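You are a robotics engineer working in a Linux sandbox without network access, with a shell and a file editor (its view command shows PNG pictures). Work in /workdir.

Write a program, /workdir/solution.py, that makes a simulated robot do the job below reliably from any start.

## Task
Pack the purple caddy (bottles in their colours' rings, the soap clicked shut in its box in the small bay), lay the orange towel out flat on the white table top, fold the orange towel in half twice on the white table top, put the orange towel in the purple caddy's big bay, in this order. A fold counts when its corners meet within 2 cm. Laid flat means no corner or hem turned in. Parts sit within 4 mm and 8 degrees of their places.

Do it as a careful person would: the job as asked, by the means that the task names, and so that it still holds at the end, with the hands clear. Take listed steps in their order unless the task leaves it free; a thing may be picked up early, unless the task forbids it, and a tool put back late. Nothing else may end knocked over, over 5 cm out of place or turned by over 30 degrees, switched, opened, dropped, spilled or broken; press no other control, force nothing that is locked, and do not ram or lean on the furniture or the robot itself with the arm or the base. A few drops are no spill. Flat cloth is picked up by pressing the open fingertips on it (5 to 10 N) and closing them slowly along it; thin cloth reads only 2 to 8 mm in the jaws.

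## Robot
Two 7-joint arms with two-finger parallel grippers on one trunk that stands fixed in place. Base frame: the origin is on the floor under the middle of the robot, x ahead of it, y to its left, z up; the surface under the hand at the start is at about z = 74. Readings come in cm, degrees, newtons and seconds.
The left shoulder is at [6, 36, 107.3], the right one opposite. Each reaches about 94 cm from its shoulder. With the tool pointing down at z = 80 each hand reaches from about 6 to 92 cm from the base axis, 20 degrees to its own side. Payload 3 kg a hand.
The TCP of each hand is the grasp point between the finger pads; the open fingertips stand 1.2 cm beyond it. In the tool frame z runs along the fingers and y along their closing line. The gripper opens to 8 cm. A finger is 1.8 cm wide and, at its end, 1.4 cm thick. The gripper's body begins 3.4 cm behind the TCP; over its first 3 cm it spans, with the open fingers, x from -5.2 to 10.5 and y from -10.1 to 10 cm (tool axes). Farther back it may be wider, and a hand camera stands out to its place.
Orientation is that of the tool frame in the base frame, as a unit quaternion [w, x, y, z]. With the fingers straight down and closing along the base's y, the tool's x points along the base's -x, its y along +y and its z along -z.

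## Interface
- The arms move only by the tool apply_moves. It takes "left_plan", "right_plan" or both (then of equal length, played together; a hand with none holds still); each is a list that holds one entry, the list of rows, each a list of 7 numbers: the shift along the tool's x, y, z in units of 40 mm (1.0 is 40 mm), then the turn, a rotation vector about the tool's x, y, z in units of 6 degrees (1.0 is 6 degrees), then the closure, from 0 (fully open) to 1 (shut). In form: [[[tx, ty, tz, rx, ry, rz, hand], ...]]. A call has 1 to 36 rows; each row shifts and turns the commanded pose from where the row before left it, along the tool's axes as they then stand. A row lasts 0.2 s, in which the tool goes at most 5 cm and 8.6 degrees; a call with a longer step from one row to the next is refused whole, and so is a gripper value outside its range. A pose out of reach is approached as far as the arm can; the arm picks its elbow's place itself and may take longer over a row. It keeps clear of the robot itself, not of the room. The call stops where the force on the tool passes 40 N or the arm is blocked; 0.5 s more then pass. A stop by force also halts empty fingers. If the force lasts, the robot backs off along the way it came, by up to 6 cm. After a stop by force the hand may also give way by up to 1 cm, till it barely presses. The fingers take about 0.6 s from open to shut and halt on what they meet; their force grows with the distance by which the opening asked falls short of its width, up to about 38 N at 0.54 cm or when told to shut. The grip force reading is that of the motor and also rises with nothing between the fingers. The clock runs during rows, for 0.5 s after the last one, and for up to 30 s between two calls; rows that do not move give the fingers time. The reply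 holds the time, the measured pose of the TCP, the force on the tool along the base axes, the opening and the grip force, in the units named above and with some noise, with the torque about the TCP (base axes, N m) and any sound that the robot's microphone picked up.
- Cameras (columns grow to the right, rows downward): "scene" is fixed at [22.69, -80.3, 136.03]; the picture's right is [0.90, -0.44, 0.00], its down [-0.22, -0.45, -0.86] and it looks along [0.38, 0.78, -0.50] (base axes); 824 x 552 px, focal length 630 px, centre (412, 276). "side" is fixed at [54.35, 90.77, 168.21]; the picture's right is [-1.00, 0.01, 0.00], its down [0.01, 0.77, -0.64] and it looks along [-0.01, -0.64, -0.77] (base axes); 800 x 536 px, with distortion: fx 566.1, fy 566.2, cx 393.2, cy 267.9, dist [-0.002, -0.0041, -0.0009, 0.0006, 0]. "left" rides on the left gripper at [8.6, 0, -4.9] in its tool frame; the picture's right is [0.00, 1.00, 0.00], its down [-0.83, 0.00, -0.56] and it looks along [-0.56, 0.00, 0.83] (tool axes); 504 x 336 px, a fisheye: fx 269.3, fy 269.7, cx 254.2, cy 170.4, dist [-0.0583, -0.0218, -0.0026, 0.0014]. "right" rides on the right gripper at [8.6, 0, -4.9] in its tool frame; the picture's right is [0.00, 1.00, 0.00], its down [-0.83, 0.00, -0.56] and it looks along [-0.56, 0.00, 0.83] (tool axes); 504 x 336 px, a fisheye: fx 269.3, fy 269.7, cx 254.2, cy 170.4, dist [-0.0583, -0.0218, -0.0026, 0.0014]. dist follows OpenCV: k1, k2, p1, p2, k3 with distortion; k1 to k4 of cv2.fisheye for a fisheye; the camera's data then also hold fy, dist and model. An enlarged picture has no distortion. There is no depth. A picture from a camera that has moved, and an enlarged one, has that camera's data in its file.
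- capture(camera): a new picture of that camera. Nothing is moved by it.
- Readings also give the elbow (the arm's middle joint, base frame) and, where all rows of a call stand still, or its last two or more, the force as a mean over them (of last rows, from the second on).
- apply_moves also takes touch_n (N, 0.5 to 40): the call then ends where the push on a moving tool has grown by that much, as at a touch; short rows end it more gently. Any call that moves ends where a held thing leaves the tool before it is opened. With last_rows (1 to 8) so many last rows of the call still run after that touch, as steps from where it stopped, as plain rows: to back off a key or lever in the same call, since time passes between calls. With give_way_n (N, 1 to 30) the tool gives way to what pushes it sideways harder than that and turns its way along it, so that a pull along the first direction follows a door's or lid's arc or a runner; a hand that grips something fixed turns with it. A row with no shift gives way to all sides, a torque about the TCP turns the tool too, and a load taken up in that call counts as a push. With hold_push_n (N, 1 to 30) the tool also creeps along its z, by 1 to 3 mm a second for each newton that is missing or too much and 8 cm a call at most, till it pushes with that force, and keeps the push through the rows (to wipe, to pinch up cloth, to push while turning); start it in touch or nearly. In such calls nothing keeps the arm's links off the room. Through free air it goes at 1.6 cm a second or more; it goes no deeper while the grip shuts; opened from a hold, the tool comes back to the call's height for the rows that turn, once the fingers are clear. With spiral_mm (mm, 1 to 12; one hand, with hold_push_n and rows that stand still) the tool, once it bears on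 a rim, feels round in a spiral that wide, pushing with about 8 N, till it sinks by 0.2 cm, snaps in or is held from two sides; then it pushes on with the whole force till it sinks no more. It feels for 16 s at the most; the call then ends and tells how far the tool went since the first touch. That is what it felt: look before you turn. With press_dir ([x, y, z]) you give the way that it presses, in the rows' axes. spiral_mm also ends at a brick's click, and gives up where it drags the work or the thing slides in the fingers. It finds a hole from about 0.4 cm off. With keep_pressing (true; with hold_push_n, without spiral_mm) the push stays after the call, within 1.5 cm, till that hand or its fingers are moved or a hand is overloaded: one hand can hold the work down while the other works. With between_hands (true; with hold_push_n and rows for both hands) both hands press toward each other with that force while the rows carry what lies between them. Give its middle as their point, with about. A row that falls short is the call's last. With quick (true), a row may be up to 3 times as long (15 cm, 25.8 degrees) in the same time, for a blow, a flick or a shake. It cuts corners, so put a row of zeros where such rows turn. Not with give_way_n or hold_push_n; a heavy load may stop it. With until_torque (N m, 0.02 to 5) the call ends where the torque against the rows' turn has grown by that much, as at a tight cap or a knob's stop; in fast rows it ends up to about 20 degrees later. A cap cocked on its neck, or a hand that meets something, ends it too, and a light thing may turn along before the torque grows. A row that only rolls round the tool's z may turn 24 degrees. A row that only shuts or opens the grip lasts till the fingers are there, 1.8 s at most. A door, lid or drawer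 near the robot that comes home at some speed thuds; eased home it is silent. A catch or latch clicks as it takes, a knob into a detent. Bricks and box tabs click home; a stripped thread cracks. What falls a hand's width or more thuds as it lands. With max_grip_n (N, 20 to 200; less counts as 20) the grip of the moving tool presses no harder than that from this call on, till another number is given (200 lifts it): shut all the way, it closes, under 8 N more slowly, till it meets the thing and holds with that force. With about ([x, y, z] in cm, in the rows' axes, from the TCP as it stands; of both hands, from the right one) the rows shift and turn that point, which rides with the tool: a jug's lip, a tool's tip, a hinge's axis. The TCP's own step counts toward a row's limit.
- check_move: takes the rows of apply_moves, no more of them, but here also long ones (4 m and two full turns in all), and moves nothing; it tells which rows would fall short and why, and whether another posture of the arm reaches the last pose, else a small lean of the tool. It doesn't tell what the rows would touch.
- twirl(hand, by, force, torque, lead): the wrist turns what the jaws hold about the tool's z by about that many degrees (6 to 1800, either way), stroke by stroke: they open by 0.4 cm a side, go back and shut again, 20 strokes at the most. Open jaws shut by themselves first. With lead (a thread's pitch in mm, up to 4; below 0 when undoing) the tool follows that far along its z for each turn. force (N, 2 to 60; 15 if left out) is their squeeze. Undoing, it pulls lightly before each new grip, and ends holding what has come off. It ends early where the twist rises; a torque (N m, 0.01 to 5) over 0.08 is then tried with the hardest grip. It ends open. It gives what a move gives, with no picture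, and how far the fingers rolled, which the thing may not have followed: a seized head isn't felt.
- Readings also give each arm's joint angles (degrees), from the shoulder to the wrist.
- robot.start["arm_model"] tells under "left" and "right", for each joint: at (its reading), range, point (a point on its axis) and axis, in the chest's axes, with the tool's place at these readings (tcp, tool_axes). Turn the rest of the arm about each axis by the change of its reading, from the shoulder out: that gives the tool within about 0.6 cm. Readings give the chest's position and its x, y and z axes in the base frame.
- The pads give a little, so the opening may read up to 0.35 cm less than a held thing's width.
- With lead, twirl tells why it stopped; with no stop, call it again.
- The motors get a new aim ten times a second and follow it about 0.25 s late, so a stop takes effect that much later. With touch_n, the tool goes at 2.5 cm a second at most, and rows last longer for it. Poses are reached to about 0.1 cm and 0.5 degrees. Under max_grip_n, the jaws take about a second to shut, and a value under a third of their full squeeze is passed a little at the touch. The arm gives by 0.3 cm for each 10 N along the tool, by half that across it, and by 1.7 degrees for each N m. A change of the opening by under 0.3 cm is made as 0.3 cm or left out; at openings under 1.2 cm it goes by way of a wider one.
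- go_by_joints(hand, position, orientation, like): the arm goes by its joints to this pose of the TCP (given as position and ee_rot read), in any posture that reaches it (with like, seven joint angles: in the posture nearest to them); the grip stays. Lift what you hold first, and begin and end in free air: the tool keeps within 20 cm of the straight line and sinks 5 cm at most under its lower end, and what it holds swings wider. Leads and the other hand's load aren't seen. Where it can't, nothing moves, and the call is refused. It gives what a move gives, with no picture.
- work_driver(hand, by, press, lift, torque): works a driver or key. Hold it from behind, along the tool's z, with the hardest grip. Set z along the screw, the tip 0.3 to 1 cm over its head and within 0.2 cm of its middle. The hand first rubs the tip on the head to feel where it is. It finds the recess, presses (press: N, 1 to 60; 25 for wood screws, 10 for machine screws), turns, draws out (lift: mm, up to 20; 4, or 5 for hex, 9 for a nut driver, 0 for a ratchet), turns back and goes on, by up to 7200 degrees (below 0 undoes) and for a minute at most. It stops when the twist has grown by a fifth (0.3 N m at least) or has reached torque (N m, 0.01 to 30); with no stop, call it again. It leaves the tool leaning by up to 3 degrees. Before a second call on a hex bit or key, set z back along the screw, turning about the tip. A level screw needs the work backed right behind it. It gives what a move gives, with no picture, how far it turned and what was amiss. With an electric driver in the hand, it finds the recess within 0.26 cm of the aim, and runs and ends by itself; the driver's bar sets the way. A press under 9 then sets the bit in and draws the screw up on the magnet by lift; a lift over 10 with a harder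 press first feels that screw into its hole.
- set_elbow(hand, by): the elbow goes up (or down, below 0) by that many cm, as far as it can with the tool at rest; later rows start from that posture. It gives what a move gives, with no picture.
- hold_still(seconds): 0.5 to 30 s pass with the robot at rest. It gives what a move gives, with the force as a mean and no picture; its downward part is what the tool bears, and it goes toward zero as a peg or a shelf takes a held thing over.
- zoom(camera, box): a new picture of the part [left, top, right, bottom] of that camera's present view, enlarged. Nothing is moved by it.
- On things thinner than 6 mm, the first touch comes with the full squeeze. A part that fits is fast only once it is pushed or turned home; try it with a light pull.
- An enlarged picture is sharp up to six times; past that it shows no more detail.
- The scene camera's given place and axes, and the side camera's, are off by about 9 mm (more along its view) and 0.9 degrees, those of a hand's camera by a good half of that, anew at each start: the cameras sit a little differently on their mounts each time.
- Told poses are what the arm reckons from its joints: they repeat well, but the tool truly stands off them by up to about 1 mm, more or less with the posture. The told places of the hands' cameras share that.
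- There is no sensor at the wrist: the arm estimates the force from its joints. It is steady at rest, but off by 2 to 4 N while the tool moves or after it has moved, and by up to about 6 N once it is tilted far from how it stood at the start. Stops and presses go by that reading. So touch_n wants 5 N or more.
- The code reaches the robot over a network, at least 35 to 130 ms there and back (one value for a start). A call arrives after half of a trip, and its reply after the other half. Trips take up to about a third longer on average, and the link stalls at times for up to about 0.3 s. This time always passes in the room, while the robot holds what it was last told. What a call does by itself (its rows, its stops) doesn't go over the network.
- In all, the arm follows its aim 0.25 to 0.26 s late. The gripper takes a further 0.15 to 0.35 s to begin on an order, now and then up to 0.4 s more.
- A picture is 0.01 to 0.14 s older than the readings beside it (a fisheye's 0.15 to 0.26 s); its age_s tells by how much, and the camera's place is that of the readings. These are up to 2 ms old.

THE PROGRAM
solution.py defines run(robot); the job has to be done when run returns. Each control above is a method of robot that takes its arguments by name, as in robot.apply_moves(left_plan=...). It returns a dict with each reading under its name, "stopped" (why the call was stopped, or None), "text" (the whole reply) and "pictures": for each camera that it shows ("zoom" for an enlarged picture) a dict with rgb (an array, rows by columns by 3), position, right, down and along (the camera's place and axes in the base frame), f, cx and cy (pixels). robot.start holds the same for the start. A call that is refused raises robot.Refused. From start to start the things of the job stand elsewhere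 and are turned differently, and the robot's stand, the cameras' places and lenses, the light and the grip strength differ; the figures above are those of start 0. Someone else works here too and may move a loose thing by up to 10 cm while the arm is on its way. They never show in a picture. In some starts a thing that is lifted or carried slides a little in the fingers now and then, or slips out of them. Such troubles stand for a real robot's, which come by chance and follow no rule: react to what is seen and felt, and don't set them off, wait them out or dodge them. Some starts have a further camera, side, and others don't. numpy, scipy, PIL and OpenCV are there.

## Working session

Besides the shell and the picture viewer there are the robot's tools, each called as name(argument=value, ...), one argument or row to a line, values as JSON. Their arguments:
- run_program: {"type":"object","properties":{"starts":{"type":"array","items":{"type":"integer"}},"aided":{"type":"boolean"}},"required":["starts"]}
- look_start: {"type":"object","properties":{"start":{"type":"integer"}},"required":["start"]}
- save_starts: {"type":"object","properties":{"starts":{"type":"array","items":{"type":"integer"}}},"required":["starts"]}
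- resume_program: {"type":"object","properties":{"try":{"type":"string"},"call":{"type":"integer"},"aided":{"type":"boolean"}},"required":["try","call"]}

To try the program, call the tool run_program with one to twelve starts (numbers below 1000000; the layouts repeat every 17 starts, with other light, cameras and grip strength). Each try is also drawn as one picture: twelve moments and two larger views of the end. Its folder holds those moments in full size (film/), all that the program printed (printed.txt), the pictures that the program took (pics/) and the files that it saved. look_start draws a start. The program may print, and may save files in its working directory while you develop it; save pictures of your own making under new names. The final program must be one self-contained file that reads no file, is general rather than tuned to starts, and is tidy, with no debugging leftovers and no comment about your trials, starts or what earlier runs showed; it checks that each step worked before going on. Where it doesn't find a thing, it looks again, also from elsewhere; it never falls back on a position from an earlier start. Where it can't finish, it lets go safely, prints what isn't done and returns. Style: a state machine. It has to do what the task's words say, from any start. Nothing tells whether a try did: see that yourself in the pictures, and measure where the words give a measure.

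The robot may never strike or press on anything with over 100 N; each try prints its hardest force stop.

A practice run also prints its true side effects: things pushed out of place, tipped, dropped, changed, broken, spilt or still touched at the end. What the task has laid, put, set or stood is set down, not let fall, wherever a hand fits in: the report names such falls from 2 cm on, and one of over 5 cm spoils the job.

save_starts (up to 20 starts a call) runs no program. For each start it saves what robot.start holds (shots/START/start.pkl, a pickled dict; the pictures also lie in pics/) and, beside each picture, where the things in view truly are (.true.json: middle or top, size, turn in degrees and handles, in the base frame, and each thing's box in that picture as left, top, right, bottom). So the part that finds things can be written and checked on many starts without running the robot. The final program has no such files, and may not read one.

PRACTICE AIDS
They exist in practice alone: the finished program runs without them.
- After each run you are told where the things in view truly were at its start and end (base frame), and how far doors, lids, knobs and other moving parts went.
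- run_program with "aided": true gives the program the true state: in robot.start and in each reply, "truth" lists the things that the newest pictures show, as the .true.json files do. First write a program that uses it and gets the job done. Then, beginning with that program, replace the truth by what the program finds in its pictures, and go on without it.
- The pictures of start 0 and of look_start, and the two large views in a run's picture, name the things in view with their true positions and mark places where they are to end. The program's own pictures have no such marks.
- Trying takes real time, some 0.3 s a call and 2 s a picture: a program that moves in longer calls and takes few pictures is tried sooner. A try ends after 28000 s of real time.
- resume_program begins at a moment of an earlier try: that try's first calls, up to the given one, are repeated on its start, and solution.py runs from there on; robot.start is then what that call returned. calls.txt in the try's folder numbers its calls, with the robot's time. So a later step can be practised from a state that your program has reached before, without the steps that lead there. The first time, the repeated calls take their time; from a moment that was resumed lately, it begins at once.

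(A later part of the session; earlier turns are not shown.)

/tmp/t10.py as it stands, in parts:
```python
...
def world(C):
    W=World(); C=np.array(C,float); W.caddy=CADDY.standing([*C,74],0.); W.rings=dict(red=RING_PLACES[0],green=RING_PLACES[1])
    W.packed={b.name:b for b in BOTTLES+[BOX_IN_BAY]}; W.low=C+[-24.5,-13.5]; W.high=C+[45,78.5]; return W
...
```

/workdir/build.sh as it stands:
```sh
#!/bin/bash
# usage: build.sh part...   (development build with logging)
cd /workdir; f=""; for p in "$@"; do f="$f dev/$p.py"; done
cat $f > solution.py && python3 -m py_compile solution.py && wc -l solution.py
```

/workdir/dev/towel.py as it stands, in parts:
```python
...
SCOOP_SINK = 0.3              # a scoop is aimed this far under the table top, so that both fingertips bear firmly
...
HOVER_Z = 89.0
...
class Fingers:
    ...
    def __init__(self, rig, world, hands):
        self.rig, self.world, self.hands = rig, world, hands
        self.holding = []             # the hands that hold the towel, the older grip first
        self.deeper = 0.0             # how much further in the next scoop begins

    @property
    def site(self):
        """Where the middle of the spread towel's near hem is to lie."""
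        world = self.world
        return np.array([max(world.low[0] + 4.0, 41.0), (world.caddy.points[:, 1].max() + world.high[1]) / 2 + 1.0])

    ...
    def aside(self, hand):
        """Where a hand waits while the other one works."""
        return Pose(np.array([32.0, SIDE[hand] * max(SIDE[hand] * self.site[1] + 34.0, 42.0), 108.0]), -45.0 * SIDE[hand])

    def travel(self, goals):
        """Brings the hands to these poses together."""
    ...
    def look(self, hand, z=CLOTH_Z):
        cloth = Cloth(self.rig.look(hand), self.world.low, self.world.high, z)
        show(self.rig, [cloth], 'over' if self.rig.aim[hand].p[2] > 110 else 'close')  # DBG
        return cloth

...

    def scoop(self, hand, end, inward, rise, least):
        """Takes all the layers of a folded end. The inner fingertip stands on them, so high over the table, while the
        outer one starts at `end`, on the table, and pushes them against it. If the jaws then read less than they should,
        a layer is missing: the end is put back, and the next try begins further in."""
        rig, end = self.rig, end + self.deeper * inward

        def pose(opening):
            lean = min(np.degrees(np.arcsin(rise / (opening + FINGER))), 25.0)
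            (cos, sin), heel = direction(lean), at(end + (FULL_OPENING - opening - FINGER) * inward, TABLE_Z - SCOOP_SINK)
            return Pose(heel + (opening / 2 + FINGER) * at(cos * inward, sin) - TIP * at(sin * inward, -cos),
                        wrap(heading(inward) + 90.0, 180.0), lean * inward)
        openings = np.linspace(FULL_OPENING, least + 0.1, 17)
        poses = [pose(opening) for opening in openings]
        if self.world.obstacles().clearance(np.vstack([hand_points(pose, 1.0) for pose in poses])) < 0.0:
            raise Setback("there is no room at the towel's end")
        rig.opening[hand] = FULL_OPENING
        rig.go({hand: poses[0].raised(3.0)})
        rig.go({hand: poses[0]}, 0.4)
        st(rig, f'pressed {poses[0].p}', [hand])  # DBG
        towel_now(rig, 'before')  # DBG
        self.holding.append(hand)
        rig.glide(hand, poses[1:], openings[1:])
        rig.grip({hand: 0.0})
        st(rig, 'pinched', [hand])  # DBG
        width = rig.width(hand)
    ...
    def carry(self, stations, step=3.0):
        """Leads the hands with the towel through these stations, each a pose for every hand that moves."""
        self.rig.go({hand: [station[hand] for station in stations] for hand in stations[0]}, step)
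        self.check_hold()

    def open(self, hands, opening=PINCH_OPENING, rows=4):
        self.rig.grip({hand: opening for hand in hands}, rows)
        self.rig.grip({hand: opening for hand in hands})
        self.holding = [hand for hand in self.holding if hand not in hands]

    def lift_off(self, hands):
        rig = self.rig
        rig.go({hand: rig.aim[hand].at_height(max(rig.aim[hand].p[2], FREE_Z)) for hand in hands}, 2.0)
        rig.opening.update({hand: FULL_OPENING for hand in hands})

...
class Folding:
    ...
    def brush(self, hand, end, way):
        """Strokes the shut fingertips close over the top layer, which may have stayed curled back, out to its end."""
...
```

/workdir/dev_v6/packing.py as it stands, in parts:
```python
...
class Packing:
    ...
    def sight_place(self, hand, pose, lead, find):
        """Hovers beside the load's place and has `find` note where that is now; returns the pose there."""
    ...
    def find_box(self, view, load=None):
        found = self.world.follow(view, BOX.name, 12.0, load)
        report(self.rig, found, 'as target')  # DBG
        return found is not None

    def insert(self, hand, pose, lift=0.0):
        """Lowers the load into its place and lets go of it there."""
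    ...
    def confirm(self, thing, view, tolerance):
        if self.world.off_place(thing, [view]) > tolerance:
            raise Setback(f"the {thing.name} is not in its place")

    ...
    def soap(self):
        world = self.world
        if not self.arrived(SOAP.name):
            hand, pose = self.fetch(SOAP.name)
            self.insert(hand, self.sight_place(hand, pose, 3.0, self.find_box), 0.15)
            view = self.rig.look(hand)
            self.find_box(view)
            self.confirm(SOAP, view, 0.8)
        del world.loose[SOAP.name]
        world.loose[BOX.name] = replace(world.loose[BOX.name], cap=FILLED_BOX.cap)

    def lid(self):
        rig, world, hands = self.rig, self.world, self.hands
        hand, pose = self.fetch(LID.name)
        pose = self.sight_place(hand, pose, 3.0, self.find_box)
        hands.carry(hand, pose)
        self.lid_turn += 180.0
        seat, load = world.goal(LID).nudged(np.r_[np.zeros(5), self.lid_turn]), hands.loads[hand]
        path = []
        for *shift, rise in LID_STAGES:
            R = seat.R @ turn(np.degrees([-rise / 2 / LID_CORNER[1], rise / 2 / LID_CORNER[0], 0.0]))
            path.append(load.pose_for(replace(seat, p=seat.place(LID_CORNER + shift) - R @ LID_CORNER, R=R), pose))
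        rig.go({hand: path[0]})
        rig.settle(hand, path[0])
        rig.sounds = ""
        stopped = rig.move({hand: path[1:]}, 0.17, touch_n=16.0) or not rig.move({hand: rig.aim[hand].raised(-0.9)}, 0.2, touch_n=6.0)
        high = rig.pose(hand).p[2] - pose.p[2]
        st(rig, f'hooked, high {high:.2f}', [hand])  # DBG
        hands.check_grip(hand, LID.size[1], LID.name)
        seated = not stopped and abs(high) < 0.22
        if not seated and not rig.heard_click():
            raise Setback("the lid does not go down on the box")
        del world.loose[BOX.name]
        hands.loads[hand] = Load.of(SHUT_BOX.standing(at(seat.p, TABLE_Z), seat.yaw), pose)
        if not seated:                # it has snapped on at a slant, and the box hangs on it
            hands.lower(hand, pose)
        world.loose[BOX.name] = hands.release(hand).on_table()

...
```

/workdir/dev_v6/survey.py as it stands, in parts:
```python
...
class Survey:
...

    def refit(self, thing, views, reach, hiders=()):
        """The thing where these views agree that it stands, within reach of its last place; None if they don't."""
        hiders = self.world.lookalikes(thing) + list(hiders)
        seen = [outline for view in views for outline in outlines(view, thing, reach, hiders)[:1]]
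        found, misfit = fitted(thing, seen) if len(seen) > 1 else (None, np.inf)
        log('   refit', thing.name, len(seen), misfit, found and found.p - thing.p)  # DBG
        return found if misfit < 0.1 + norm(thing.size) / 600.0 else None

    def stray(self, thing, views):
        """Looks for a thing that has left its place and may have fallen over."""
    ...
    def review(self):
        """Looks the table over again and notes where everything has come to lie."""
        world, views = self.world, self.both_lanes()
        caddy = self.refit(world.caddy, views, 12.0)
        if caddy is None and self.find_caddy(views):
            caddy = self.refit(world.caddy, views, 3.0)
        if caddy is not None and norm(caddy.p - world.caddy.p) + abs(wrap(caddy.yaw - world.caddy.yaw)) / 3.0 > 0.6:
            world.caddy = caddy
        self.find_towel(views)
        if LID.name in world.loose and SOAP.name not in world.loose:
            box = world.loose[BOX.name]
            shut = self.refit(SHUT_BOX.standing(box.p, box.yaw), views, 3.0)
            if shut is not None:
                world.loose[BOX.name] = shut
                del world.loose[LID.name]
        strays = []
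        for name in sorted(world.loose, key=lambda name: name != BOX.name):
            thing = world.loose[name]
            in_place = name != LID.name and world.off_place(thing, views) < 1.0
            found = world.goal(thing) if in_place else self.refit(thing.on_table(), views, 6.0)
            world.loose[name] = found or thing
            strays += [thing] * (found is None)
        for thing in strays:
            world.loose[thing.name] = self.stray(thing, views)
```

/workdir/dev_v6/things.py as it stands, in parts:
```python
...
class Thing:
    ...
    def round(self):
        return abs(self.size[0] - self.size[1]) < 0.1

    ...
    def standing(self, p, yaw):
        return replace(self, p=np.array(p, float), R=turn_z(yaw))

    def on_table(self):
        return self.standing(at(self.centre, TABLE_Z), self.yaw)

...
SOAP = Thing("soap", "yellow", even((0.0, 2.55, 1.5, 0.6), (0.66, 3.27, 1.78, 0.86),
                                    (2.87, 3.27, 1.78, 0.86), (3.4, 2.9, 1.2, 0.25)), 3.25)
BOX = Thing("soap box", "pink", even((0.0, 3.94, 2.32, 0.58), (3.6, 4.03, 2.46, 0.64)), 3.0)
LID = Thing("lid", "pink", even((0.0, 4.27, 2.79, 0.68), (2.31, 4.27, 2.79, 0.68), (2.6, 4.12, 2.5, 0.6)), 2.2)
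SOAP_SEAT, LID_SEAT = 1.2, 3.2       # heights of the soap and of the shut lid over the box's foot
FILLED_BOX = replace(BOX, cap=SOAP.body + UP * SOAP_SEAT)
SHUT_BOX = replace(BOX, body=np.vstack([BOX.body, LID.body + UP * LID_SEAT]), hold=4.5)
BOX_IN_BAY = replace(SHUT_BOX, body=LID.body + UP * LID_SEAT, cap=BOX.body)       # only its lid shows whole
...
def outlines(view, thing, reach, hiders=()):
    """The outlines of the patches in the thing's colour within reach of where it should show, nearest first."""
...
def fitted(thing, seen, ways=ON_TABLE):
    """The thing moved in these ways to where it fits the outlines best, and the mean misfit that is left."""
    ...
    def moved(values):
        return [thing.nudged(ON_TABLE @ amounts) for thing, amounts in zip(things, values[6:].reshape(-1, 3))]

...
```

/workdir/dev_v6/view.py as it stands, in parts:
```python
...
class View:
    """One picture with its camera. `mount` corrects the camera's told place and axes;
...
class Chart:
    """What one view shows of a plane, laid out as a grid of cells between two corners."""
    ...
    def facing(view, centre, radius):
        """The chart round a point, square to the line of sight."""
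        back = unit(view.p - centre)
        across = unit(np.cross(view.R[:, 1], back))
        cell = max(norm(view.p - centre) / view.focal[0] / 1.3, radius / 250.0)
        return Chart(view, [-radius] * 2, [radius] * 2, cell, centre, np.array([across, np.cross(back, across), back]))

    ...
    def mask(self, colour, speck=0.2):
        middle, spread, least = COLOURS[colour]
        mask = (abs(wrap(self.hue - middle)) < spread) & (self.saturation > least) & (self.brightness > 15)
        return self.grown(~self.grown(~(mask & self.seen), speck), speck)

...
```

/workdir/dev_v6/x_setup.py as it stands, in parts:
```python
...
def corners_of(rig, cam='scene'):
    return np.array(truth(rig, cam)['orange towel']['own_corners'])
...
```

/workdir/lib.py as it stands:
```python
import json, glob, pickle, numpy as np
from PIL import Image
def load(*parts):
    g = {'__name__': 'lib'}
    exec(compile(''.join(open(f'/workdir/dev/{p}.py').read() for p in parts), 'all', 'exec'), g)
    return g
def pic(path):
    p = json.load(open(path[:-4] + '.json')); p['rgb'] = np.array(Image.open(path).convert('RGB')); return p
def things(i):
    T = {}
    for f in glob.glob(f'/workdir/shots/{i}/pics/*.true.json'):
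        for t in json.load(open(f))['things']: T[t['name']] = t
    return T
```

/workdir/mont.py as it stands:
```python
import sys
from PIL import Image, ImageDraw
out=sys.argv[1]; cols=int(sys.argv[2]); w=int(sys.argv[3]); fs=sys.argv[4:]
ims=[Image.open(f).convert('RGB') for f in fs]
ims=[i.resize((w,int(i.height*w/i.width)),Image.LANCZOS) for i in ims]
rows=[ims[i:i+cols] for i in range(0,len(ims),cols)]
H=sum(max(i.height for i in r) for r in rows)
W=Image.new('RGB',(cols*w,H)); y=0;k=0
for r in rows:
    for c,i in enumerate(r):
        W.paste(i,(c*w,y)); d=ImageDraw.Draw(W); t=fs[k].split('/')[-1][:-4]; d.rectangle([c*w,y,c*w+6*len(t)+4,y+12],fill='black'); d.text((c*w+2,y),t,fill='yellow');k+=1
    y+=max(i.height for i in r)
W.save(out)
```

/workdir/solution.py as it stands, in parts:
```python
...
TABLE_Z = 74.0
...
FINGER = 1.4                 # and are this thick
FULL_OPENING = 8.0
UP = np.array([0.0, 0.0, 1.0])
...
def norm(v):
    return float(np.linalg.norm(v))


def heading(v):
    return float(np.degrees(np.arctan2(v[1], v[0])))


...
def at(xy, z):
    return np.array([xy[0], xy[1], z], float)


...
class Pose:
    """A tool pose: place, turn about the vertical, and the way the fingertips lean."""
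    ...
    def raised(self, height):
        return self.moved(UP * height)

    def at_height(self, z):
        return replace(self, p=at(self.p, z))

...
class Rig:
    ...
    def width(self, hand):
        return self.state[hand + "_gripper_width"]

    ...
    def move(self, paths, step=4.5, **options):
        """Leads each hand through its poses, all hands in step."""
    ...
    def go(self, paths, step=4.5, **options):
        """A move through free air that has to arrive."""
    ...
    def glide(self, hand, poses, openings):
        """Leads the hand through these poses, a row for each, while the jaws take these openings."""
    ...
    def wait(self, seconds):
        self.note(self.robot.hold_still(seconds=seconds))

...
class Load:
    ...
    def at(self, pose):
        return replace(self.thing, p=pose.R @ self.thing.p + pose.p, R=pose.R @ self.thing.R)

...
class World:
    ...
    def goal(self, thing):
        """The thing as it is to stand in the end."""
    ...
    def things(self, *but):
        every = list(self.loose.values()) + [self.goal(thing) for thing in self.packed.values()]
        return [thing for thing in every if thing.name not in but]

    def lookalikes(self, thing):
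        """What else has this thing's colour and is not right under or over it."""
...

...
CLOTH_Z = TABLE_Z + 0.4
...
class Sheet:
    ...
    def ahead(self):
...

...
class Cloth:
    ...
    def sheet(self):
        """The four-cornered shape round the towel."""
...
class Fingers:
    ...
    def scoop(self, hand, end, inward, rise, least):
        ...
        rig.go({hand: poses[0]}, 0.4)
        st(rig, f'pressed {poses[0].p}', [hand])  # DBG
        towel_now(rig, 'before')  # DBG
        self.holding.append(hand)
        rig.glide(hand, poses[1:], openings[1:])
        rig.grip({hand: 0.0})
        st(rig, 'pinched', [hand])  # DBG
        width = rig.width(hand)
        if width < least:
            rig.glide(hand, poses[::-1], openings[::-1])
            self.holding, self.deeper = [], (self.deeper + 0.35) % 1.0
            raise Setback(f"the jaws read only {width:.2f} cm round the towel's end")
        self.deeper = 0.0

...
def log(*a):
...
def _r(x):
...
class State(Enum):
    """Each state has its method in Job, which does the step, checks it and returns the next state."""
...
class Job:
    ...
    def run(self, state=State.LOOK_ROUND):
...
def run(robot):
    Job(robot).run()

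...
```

View /tmp/m.png

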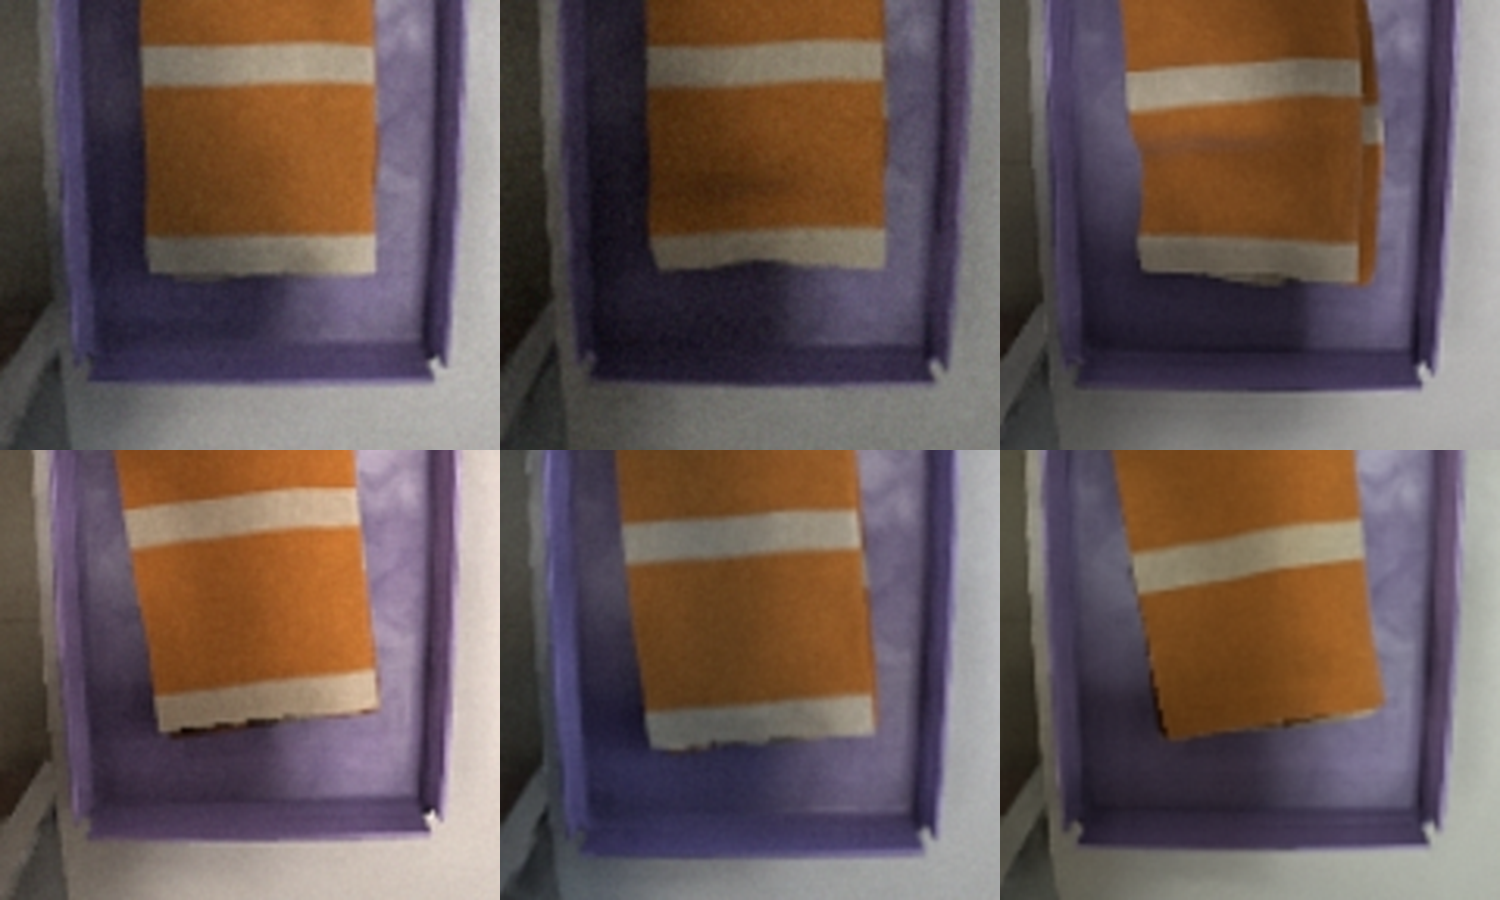

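```bash
cd /workdir; for s in 109 111 112 110 114 115 106 116; do echo == $s; sed -n '/STATE STOW/,$p' runs/126_start$s/log.txt | grep "pressed\|NOW\|pinched\|in the bay\|hangs" | cut -c8-150; done; python3 mont.py /tmp/m.png 8 200 $(for s in 109 111 112 110 114 115 106 116; do ls runs/126_start$s/hang*.png; done); python3 mont.py /tmp/m2.png 3 504 runs/126_start107/pics/{128,133,137,164,167,170}_left.png
```

```text
== 109
pressed [48.39432039  1.55545733 75.55162413] 1205.3 r [48.44, 1.6, 75.92] F[-0.9, -3.6, 10.2] w7.98 J[33, 35, 8, 124, 3, 16, 38] heard: snap N
   NOW before [[43.9, -1.6, 75.4], [43.9, -0.4, 76.6], [44.8, -1.6, 74.3], [44.1, -1.8, 74.8]] 78.0
pinched 1211.3 r [48.55, 4.31, 76.03] F[1.0, -4.5, 8.2] w1.25 J[9, 42, 31, 126, 10, 1, 23] heard: snap None
   hangs down to 9.6 0.73
in the bay 1230.8 r [71.48, -26.9, 77.81] F[-1.2, -1.6, 6.0] w1.12 J[14, 44, -6, 100, 8, 37, -87] heard: snap None
   NOW down [[73.2, -30.8, 77.8], [72.6, -31.6, 81.2], [73.1, -29.4, 76.2], [73.0, -30.2, 77.3]] 81.9
== 111
pressed [47.5530059   1.24702951 75.55162413] 674.7 r [47.54, 1.22, 75.9] F[-1.1, -0.4, 11.7] w7.96 J[32, 34, 9, 126, 3, 15, 35] heard: snap No
   NOW before [[43.4, -1.7, 75.4], [43.4, -0.9, 76.5], [43.7, -1.9, 74.3], [43.6, -1.9, 74.9]] 77.8
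pinched 680.5 r [47.61, 3.99, 75.96] F[-0.8, -2.3, 8.3] w1.24 J[8, 42, 32, 128, 10, 2, 21] heard: snap None
   hangs down to 9.6 0.73
in the bay 699.9 r [66.7, -26.96, 77.57] F[-0.4, 0.0, 3.0] w1.11 J[17, 38, -8, 111, 10, 31, -89] heard: snap None
   NOW down [[67.7, -30.6, 78.2], [67.4, -31.0, 81.3], [68.8, -28.9, 76.4], [68.0, -30.3, 77.2]] 81.5
== 112
pressed [ 47.32889618 -23.48511502  75.55162413] 693.7 r [47.34, -23.51, 75.92] F[-2.8, 0.6, 10.2] w8.01 J[0, 24, 15, 148, 8, 7, 6] heard: snap
   NOW before [[43.0, -26.8, 75.4], [43.2, -25.6, 76.6], [43.8, -26.6, 74.3], [43.8, -26.6, 74.9]] 78.1
pinched 698.9 r [47.45, -20.72, 76.02] F[-0.5, 1.4, 10.4] w1.29 J[-35, 36, 45, 148, 14, 2, -9] heard: snap None
   hangs down to 11.2 0.52
in the bay 718.8 r [56.02, -52.0, 78.08] F[2.1, 0.4, 1.9] w1.12 J[-1, 29, -14, 130, 18, 23, -121] heard: snap stopped in row 9 (right hand): th
   NOW down [[57.0, -55.9, 78.9], [55.8, -55.9, 81.9], [56.4, -54.4, 77.4], [57.2, -54.9, 77.7]] 81.9
== 110
pressed [48.91555694 -9.03686843 75.55162413] 1324.7 r [48.96, -9.03, 75.92] F[-3.8, 0.9, 8.8] w7.96 J[24, 29, 8, 135, 11, 12, 20] heard: snap 
   NOW before [[44.6, -11.8, 75.4], [44.5, -11.1, 76.1], [45.3, -11.8, 74.3], [45.0, -12.0, 74.9]] 78.0
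pinched 1330.8 r [49.09, -6.18, 76.01] F[-1.9, 0.1, 7.7] w1.32 J[-7, 39, 38, 136, 20, 2, 2] heard: snap None
   hangs down to 10.0 0.72
in the bay 1350.7 r [71.34, -36.97, 77.79] F[-2.4, 1.0, 1.5] w1.2 J[10, 44, -12, 101, 14, 36, -100] heard: snap stopped in row 9 (right hand): 
   NOW down [[72.7, -40.7, 79.0], [71.8, -40.9, 81.4], [72.5, -40.1, 76.3], [72.8, -40.4, 77.8]] 81.4
== 114
pressed [48.90879519 -8.72581933 75.55162413] 714.2 r [48.9, -8.74, 75.92] F[-0.4, 0.2, 8.3] w8.0 J[21, 30, 10, 136, 6, 11, 24] heard: snap Non
   NOW before [[44.8, -11.6, 75.5], [44.7, -11.0, 76.7], [45.2, -11.6, 74.3], [45.0, -11.9, 74.9]] 77.7
pinched 720.2 r [49.02, -5.94, 76.0] F[0.1, -0.5, 7.8] w1.38 J[-8, 39, 38, 136, 13, 1, 8] heard: snap None
   hangs down to 11.0 0.73
in the bay 740.5 r [71.38, -36.88, 77.65] F[1.6, 0.1, 0.1] w1.25 J[8, 43, -9, 101, 10, 36, -97] heard: snap None
   NOW down [[72.6, -40.3, 79.3], [71.2, -40.6, 81.7], [73.0, -40.2, 75.7], [72.6, -40.5, 77.9]] 81.7
== 115
pressed [ 47.47863249 -13.53373272  75.55162413] 742.6 r [47.54, -13.54, 75.89] F[-2.9, -1.5, 7.4] w7.98 J[20, 26, 9, 141, 16, 10, 10] heard: s
   NOW before [[43.7, -17.2, 74.3], [43.5, -16.9, 75.0], [43.6, -16.6, 75.7], [44.6, -16.1, 76.1]] 78.1
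pinched 748.4 r [47.51, -10.76, 76.02] F[-3.3, -2.1, 7.2] w1.46 J[-14, 36, 41, 141, 26, 2, -9] heard: snap None
   hangs down to 10.6 0.72
in the bay 767.7 r [66.32, -42.13, 77.67] F[-0.8, 1.8, 1.4] w1.27 J[11, 39, -17, 112, 20, 32, -109] heard: snap None
   NOW down [[67.7, -45.8, 76.3], [67.8, -45.7, 77.7], [67.4, -45.1, 79.3], [66.5, -45.1, 81.2]] 81.2
== 106
pressed [ 47.80030831 -13.76948986  75.55162413] 848.6 r [47.78, -13.75, 75.9] F[-4.3, 2.2, 10.0] w7.94 J[16, 27, 11, 142, 10, 9, 17] heard: sn
   NOW before [[44.4, -16.0, 76.4], [43.8, -16.7, 75.9], [43.5, -17.1, 74.9], [43.9, -16.6, 74.3]] 77.2
pinched 854.8 r [47.92, -10.93, 76.03] F[-3.3, 1.9, 9.3] w1.4 J[-17, 38, 42, 142, 16, 0, 1] heard: snap None
   hangs down to 10.8 0.7
in the bay 874.1 r [66.43, -42.01, 77.76] F[-2.6, 1.1, 3.1] w1.18 J[8, 38, -13, 113, 16, 31, -106] heard: snap None
   NOW down [[67.4, -45.3, 81.4], [68.0, -45.2, 77.7], [67.7, -45.3, 77.0], [68.1, -44.6, 75.3]] 81.4
== 116
pressed [47.64624444 -3.23387047 75.55162413] 849.9 r [47.69, -3.21, 75.93] F[-2.1, -0.9, 8.1] w7.96 J[31, 31, 7, 131, 11, 13, 26] heard: snap 
   NOW before [[43.5, -5.9, 75.5], [43.8, -4.7, 76.5], [43.8, -6.3, 74.3], [43.5, -6.2, 74.9]] 77.6
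pinched 856.3 r [47.74, -0.45, 76.02] F[-1.4, -2.5, 8.6] w1.38 J[2, 40, 35, 132, 19, 1, 9] heard: snap None
   hangs down to 10.6 0.74
in the bay 875.9 r [61.34, -32.09, 77.66] F[-1.4, 0.8, 4.8] w1.27 J[24, 33, -18, 124, 22, 26, -101] heard: snap None
   NOW down [[62.5, -35.5, 79.0], [58.4, -34.7, 80.8], [62.7, -35.7, 76.0], [62.6, -35.7, 77.8]] 80.9
```

View /tmp/m.png

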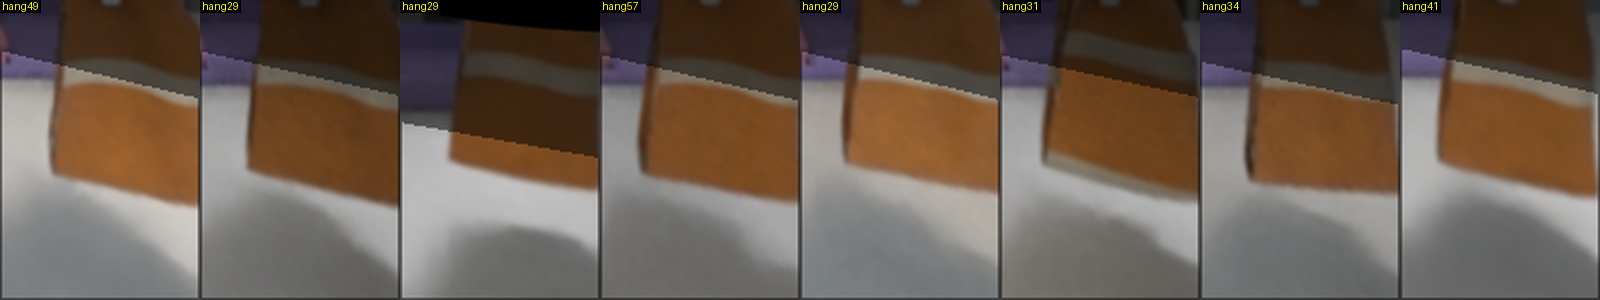

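View /tmp/m2.png

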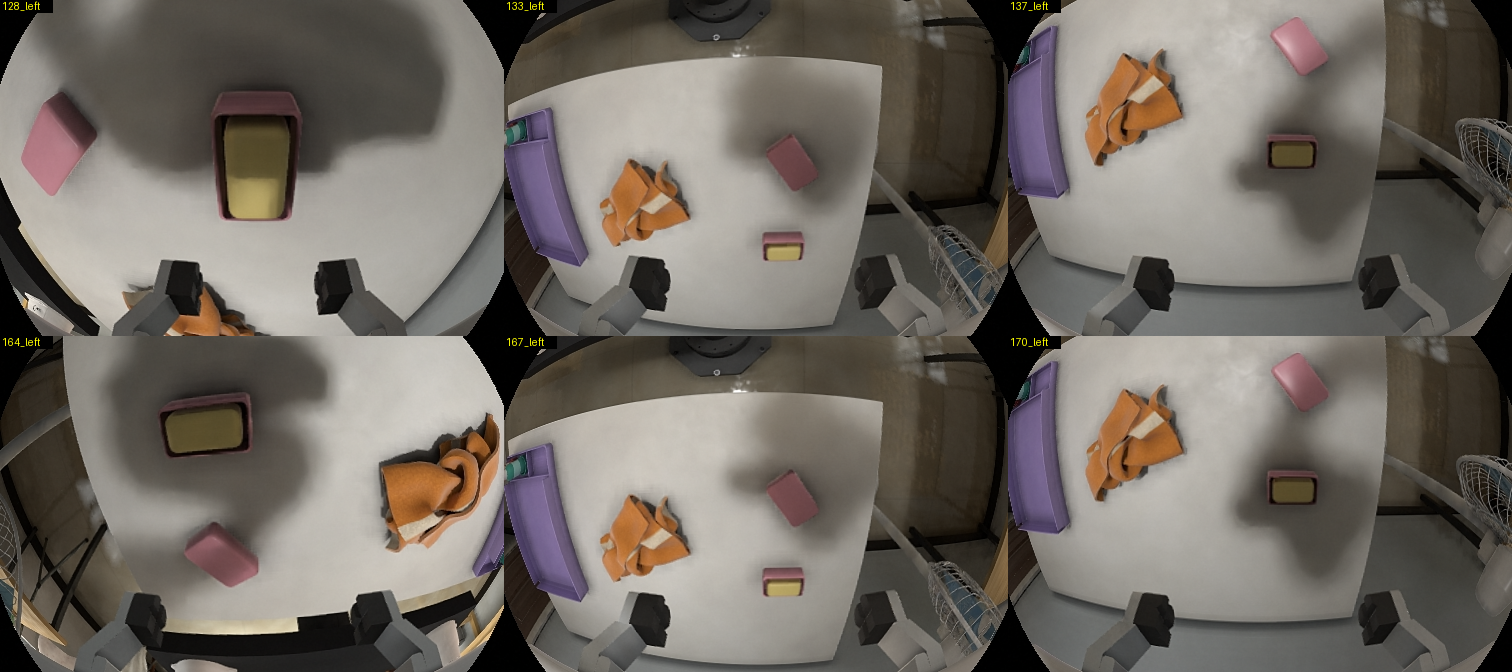

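```bash
cd /workdir; cat dev/view.py; grep "mount" runs/126_start107/log.txt | cut -c1-200
```

```text
# ---------------------------------------------------------------- pictures

# colour: middle hue, spread of hue, least saturation
COLOURS = {"orange": (27, 11, 0.36), "pink": (333, 23, 0.17), "yellow": (52, 13, 0.22),
           "purple": (257, 25, 0.17), "green": (170, 22, 0.25), "red": (3, 12, 0.38)}


class View:
    """One picture with its camera. `mount` corrects the camera's told place and axes;
    `opening` is that of the fingers which stand in a hand's picture."""

    def __init__(self, picture, mount=np.zeros(6), opening=None):
        self.opening = opening
        self.focal = np.array([picture["f"], picture.get("fy", picture["f"])], float)
        self.centre = np.array([picture["cx"], picture["cy"]], float)
        self.fisheye = np.array(picture["dist"][:4]) if picture.get("model") == "fisheye" else None
        axes = np.array([picture["right"], picture["down"], picture["along"]], float).T
        self.told = np.array(picture["position"], float), Rotation.from_matrix(axes).as_matrix()
        self.remount(mount)
        smooth = cv2.GaussianBlur(picture["rgb"].astype(np.float32), (0, 0), 0.7)
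        self.rgb = smooth / self.tint(picture["rgb"]).astype(np.float32)

    def remount(self, mount):
        self.p = self.told[0] + self.told[1] @ mount[:3]
        self.R = self.told[1] @ turn(mount[3:])

    @staticmethod
    def tint(rgb):
        """The colour cast of the picture's bright greys, which are mostly the table."""
        pixels = cv2.blur(rgb, (5, 5))[::3, ::3].reshape(-1, 3).astype(float)
        top = pixels.max(axis=1)
        grey = pixels[(np.ptp(pixels, axis=1) < 0.22 * top) & (top < 250) & (top > 40)]
        if len(grey) < 50:
            return np.ones(3)
        grey = grey[grey.sum(axis=1) >= np.median(grey.sum(axis=1))]
        return np.median(grey / grey.mean(axis=1, keepdims=True), axis=0)

    def local(self, points):
        return (np.asarray(points, float) - self.p) @ self.R

    def project(self, points):
        """The pixels of these points of the room, and which of them are in sight."""
        local = self.local(points)
        slopes = local[..., :2] / np.maximum(local[..., 2:], 1e-3)
        seen = local[..., 2] > 1.0
        if self.opening is not None:
            between_fingers = (abs(slopes[..., 0]) < (self.opening - 1.2) / 19.0) & (slopes[..., 1] < 0.5)
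            seen &= between_fingers | (slopes[..., 1] < 0.28)
        if self.fisheye is not None:
            radius = np.maximum(np.linalg.norm(slopes, axis=-1, keepdims=True), 1e-9)
            angle = np.arctan(radius)
            slopes = slopes / radius * angle * np.polyval(np.r_[self.fisheye[::-1], 1.0], angle ** 2)
            seen &= angle[..., 0] < 1.0
        pixels = slopes * self.focal + self.centre
        return pixels, seen & ((pixels > 1.0) & (pixels < np.array(self.rgb.shape[1::-1]) - 2.0)).all(axis=-1)


class Chart:
    """What one view shows of a plane, laid out as a grid of cells between two corners."""

    def __init__(self, view, low, high, cell=0.2, origin=UP * TABLE_Z, axes=np.eye(3)):
        self.view, self.low, self.cell, self.origin, self.axes = view, np.array(low, float), cell, origin, axes
        x, y = np.meshgrid(np.arange(low[0], high[0], cell), np.arange(low[1], high[1], cell), indexing="ij")
        self.xy = np.stack([x, y], axis=-1)
        pixels, self.seen = view.project(self.points(self.xy))
        self.seen[[0, -1]] = self.seen[:, [0, -1]] = False
        self.rgb = cv2.remap(view.rgb, pixels.clip(-9.0, 9999.0).astype(np.float32), None, cv2.INTER_LINEAR)
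        self.hue, self.saturation, self.brightness = cv2.split(cv2.cvtColor(self.rgb, cv2.COLOR_RGB2HSV))

    @staticmethod
    def facing(view, centre, radius):
        """The chart round a point, square to the line of sight."""
        back = unit(view.p - centre)
        across = unit(np.cross(view.R[:, 1], back))
        cell = max(norm(view.p - centre) / view.focal[0] / 1.3, radius / 250.0)
        return Chart(view, [-radius] * 2, [radius] * 2, cell, centre, np.array([across, np.cross(back, across), back]))

    def points(self, xy):
        return self.origin + xy @ self.axes[:2]

    def cast(self, points):
        """Where these points of the room show on the chart."""
        eye, rays = self.axes @ (self.view.p - self.origin), (points - self.view.p) @ self.axes.T
        return eye[:2] - rays[..., :2] * eye[2] / np.minimum(rays[..., 2:], -0.1)

    def disc(self, radius):
        size = 2 * max(1, int(round(radius / self.cell))) + 1
        return cv2.getStructuringElement(cv2.MORPH_ELLIPSE, (size, size))

    def grown(self, mask, radius):
        """The mask with its border moved out by that radius, and by one cell at least."""
        distance = cv2.distanceTransform((~mask).astype(np.uint8), cv2.DIST_L2, cv2.DIST_MASK_PRECISE)
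        return distance <= max(1.2, radius / self.cell)

    def mask(self, colour, speck=0.2):
        middle, spread, least = COLOURS[colour]
        mask = (abs(wrap(self.hue - middle)) < spread) & (self.saturation > least) & (self.brightness > 15)
        return self.grown(~self.grown(~(mask & self.seen), speck), speck)

    def parts(self, mask, gap, least):
        """The mask's parts of at least that area, largest first; gaps up to that width are bridged."""
        labels, count = ndimage.label(self.grown(mask, gap / 2))
        areas = np.bincount(labels[mask], minlength=count + 1) * self.cell ** 2
        return [mask & (labels == k) for k in np.argsort(-areas) if k and areas[k] >= least]

    def cells(self, xy):
        index = np.round((np.asarray(xy) - self.low) / self.cell).astype(int)
        return tuple(np.moveaxis(index.clip(0, np.array(self.seen.shape) - 1), -1, 0))

    def border(self, mask):
        contours, _ = cv2.findContours(mask.astype(np.uint8), cv2.RETR_EXTERNAL, cv2.CHAIN_APPROX_NONE)
        return np.concatenate(contours)[:, 0, ::-1] * self.cell + self.low

    def inside(self, xy):
        """The cells within the convex hull of these points of the chart."""
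        corners = np.round((xy - self.low) / self.cell).clip(-3e4, 3e4).astype(np.int32)[:, ::-1]
        mask = np.zeros(self.seen.shape, np.uint8)
        return cv2.fillConvexPoly(mask, cv2.convexHull(np.ascontiguousarray(corners)), 1) > 0


BEARINGS = direction(np.arange(0.0, 360.0, 7.5))


class Outline:
    """A patch of a chart as the planes through the camera that touch it, one for each bearing.
    Bearings where the patch is cut off, or where the body `cover` may hide it, are left out."""

    def __init__(self, chart, mask, cover=None):
        self.view = chart.view
        border = chart.border(mask)
        reach = border @ BEARINGS
        cut = chart.grown(~chart.seen, 0.25 + chart.cell)[chart.cells(border)]
        extent = reach.max(axis=0)
        whole = reach[cut].max(axis=0, initial=-np.inf) < extent - 0.3
        self.whole = whole.mean()
        if cover is not None:
            whole &= (chart.cast(cover) @ BEARINGS).max(axis=0) < extent - 0.3
        bearings = BEARINGS.T[whole]
        tips = border[reach.argmax(axis=0)[whole]] + 0.4 * chart.cell * bearings
        normals = np.cross(chart.points(tips) - self.view.p, bearings @ [[0, 1], [-1, 0]] @ chart.axes[:2])
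        self.normals = normals / np.linalg.norm(normals, axis=1, keepdims=True) @ self.view.R
        self.weight = 20.0 / max(20.0, norm(chart.origin - self.view.p))

    def misfit(self, points):
        """By how much the body with these points passes the outline, weighted for distance."""
        return self.weight * (self.view.local(points) @ self.normals.T).max(axis=0)
[  41] mount right [0.08, -0.09, 0.07, -0.23, 0.44, 0.27] misfit 0.04 [5, 2, 3, 2, 1, 0]
[  59] mount left [-0.13, -0.45, -0.15, -0.44, 0.12, 0.04] misfit 0.05 [2, 5, 4, 4, 5, 4]
```

```bash
cd /workdir; cat > /tmp/t_box.py <<'E'
import sys; sys.path.insert(0,'/workdir')
import lib, numpy as np, cv2
g=lib.load('core','view','things','plan','world','hands','survey','packing','cloth','towel','dbg','job'); globals().update({k:v for k,v in g.items() if not k.startswith('__')})
m=np.array([-0.13, -0.45, -0.15, -0.44, 0.12, 0.04]); ims=[]
for k,o in (('128',4.65),('133',8),('137',8),('164',8),('154',8),('158',8)):
    v=View(lib.pic(f'runs/126_start107/pics/{k}_left.png'),m,o)
    for make in (BOX,FILLED_BOX):
        t=make.standing([69.3,21.9,74],90)
        os=outlines(v,t,2.0)
        if os:
            f,mis=fitted(t,os[:1]); print(k,make.cap is not None,len(os),len(os[0].normals),np.round(f.p-[69.3,21.7,74],2),round(f.yaw,1),round(mis,3))
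    c=Chart.facing(v,t.centre,7); im=c.rgb.clip(0,255).astype(np.uint8).copy(); im2=im.copy(); im2[c.mask('pink',0.0)]=(255,0,255); im2[c.mask('yellow',0.0)]=(255,255,0)
    ims.append(cv2.resize(np.vstack([im,im2]),(250,500),interpolation=cv2.INTER_NEAREST))
cv2.imwrite('/tmp/m.png',np.hstack(ims)[...,::-1])
E
python3 /tmp/t_box.py
```

```text
128 False 1 48 [0.25 0.2  0.  ] 92.3 0.291
128 True 1 26 [0.23 0.2  0.  ] 91.9 0.046
133 False 1 48 [0.07 0.04 0.  ] 89.7 0.213
133 True 1 28 [0.14 0.05 0.  ] 90.6 0.022
137 False 1 48 [-1.    0.26  0.  ] 65.2 0.397
137 True 1 25 [-0.07  0.01  0.  ] 90.0 0.032
164 False 1 48 [ 0.15 -0.1   0.  ] 89.2 0.276
164 True 1 27 [ 0.14 -0.09  0.  ] 89.2 0.06
154 False 1 48 [0.21 0.18 0.  ] 89.0 0.221
154 True 1 33 [0.22 0.21 0.  ] 88.7 0.073
158 False 1 48 [0.05 0.12 0.  ] 88.8 0.023
158 True 1 48 [0.05 0.12 0.  ] 88.8 0.023
```

View /tmp/m.png

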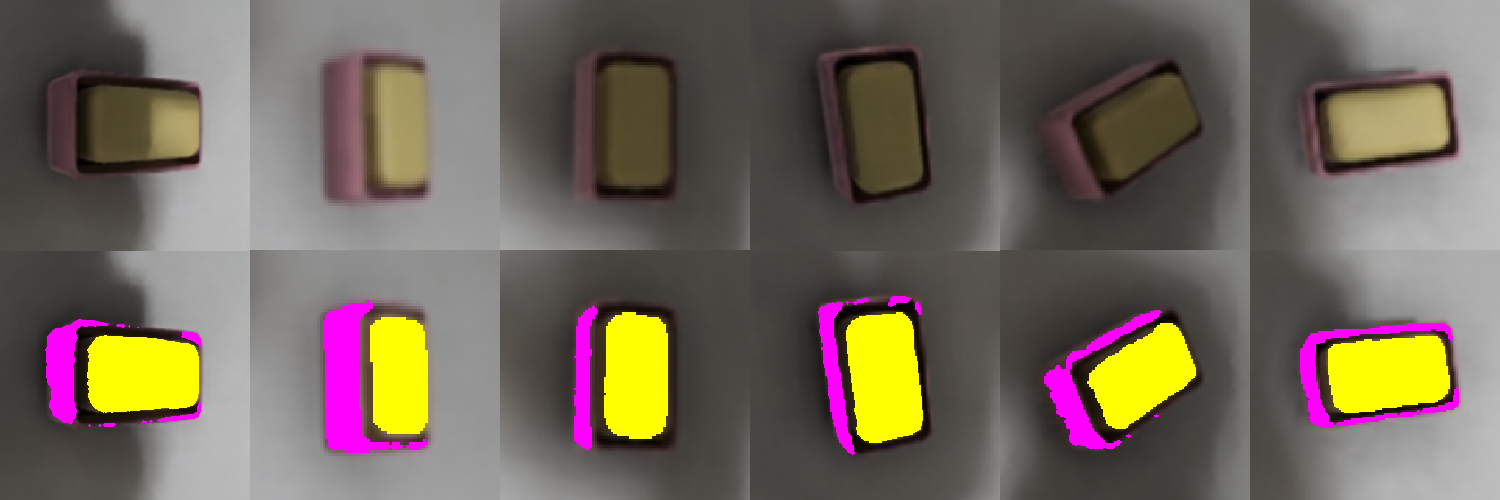

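```bash
cd /workdir; python3 - <<'E'
p='dev/packing.py'; s=open(p).read()
old=s[s.index("            self.insert(hand, self.sight_place(hand, pose, 3.0, self.find_box), 0.15)"):s.index("    def lid(self):")]
new='''            self.insert(hand, self.sight_place(hand, pose, 3.0, self.find_box), 0.15)
            world.loose[BOX.name] = replace(world.loose[BOX.name], cap=SOAP_IN_BOX)
            view = self.rig.look(hand)
            self.find_box(view)
            self.confirm(SOAP, view, 1.2)
        del world.loose[SOAP.name]

'''
s=s.replace(old,new); open(p,'w').write(s)
p='dev/things.py'; s=open(p).read()
s=s.replace("FILLED_BOX = replace(BOX, cap=SOAP.body + UP * SOAP_SEAT)\n","SOAP_IN_BOX = SOAP.body + UP * SOAP_SEAT\n"); open(p,'w').write(s)
p='dev/survey.py'; s=open(p).read()
old=s[s.index("        if LID.name in world.loose and SOAP.name not in world.loose:"):s.index("        strays = []")]
new='''        if LID.name in world.loose:
            box = world.loose[BOX.name]
            shut = None if SOAP.name in world.loose else self.refit(SHUT_BOX.standing(box.p, box.yaw), views, 3.0)
            world.loose[BOX.name] = shut or replace(box, cap=SOAP_IN_BOX)
            if shut is not None:
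                del world.loose[LID.name]
'''
s=s.replace(old,new)
s=s.replace('''            found = world.goal(thing) if in_place else self.refit(thing.on_table(), views, 6.0)
''','''            found = world.goal(thing) if in_place else self.refit(thing.on_table(), views, 6.0, 0.08 * min(self.vain_reviews, 2))
''')
s=s.replace('''        for thing in strays:
            world.loose[thing.name] = self.stray(thing, views)
''','''        self.vain_reviews += 1
        for thing in strays:
            world.loose[thing.name] = self.stray(thing, views)
        self.vain_reviews = 0
''')
s=s.replace('''    def refit(self, thing, views, reach, hiders=()):
        """The thing where these views agree that it stands, within reach of its last place; None if they don't."""
        hiders = self.world.lookalikes(thing) + list(hiders)
''','''    def refit(self, thing, views, reach, slack=0.0):
        """The thing where these views agree that it stands, within reach of its last place; None if they don't."""
        hiders = self.world.lookalikes(thing)
''')
s=s.replace("return found if misfit < 0.1 + norm(thing.size) / 600.0 else None","return found if misfit < 0.1 + slack + norm(thing.size) / 600.0 else None")
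s=s.replace('''        self.rig, self.world, self.hands = rig, world, hands

    def overview''','''        self.rig, self.world, self.hands = rig, world, hands
        self.vain_reviews = 0         # how often in a row a thing was not found again; a poorer fit will do then

    def overview''')
open(p,'w').write(s)
p='dev/towel.py'; s=open(p).read()
s=s.replace("def scoop(self, hand, end, inward, rise, least):","def scoop(self, hand, end, inward, rise, least, span=FULL_OPENING):")
s=s.replace("at(end + (FULL_OPENING - opening - FINGER) * inward, TABLE_Z - SCOOP_SINK)","at(end + (span - opening - FINGER) * inward, TABLE_Z - SCOOP_SINK)")
s=s.replace("openings = np.linspace(FULL_OPENING, least + 0.1, 17)","openings = np.linspace(span, least + 0.1, round(2.5 * (span - least)))")
s=s.replace('''        rig.opening[hand] = FULL_OPENING
        rig.go({hand: poses[0].raised(3.0)})''','''        rig.opening[hand] = span
        rig.go({hand: poses[0].raised(3.0)})''')
open(p,'w').write(s)
E
grep -n "FILLED_BOX\|refit(" dev/{things,world,hands,survey,packing,towel,job}.py
cat > dev/x_stub.py <<'E'

def _spread_of(c): return max(norm((a - b)[:2]) for a in c for b in c)
def stub_cycle(job, V):
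    rig, fingers, hand = job.rig, job.fingers, 'right'
    cloth = fingers.overview(CLOTH_Z + 1.0); sheet = cloth.sheet()
    c = corners_of(rig, 'right'); left, ahead = sheet.left, sheet.ahead
    axes = np.array([ahead, left])
    order = np.argsort(c[:, 2]); o = c[order]
    if _spread_of(c) > 5 or abs(ahead[1]) > 0.45: return False
    fingers.travel({"left": fingers.aside("left")})
    D, across = V; W = D + 0.8
    loc = o[:, :2] @ axes.T
    end = np.array([np.median(loc[:, 0]) + across, loc[:, 1].min() - 0.8]) @ axes
    rig.opening[hand] = W
    fingers.travel({hand: Pose(at(end + W / 2 * left, HOVER_Z), heading(ahead))})
    fingers.scoop(hand, end, left, 1.15, 0.5 if D < 5 else 0.9, W)
    w1 = rig.width(hand)
    g = rig.aim[hand].p; hang = 23.0 - D
    peeled = Pose(g + at(hang * left, hang + 4), heading(ahead))
    fingers.carry([{hand: pose} for pose in (peeled, peeled.at_height(104.0))], 2.5)
    way = np.array([0.0, -1.0]); goal = Pose(np.array([fingers.site[0] + 6.0, fingers.site[1] - 14.0, 77.1]), 0.0)
    path = [goal.moved(at(-a * way, b)) for a, b in ((hang + 2.7, hang + 10), (hang + 2.7, hang + 4.2), (hang + 0.7, hang + 2.7), (1.5, 3.0), (0.0, 0.0))]
    fingers.carry([{hand: path[0]}], 2.5)
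    rig.wait(1.0)
    fingers.carry([{hand: pose} for pose in path[1:-1]], 1.5)
    rig.move({hand: path[-1]}, 0.4)
    w2 = rig.width(hand)
    down = corners_of(rig)[order] - rig.pose(hand).p
    spread = np.linspace(0.0, W - rig.width(hand), 11)[1:]
    rig.glide(hand, [rig.aim[hand].moved(at(way, 0) * more / 2) for more in spread], rig.width(hand) + spread)
    fingers.holding = []
    rig.go({hand: rig.aim[hand].raised(7.0)}, 2.0)
    c1 = corners_of(rig)[order]
    if c1[:, 2].max() > 77.0 or c1[3, 1] - c1[:, 1].min() > 1.8:
        job.folding.brush(hand, np.array([goal.p[0] - across + 1.8, c1[:, 1].min()]), way)
    fingers.lift_off([hand])
    c2 = corners_of(rig)[order]
    log('CYCLE', repr(dict(V=V, w=[w1, w2], before=_r(o), down=_r(down), opened=_r(c1), after=_r(c2), axes=_r(axes))))
    return True

def _stow(self):
    variants = [(6.2, 4.0), (5.2, 4.0), (4.3, 4.0), (6.2, 2.5), (5.2, 2.5)]
    k0 = int(abs(self.rig.state['time_s']) * 10) % len(variants)
    for k in range(10):
        if _time.time() - _T0 > 2500: break
        try:
            if not stub_cycle(self, variants[(k0 + 2 * k) % len(variants)]): break
        except Setback as e:
            log('CYCLE FAILED', e); break
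    return State.END
Job.stow = _stow
E
./build.sh core view things plan world hands survey packing cloth towel dbg job x_quick x_setup x_stub; python3 - <<'E'
import re
s=open('/workdir/solution.py').read()
print(s.count('def run(robot)'))
E
```

```text
dev/survey.py:129:    def refit(self, thing, views, reach, slack=0.0):
dev/survey.py:163:        caddy = self.refit(world.caddy, views, 12.0)
dev/survey.py:165:            caddy = self.refit(world.caddy, views, 3.0)
dev/survey.py:171:            shut = None if SOAP.name in world.loose else self.refit(SHUT_BOX.standing(box.p, box.yaw), views, 3.0)
dev/survey.py:179:            found = world.goal(thing) if in_place else self.refit(thing.on_table(), views, 6.0, 0.08 * min(self.vain_reviews, 2))
2604 solution.py
1
```

```bash
cd /workdir; sed -i 's/0.5 if D < 5 else 0.9, W)/1.15, W)/' dev/x_stub.py; ./build.sh core view things plan world hands survey packing cloth towel dbg job x_quick x_setup x_stub; sed -i 's/        if width < least:/        if width < min(least, 0.6):/' solution.py; grep -n "min(least" solution.py; python3 -m py_compile solution.py
```

```text
2604 solution.py
1809:        if width < min(least, 0.6):
```

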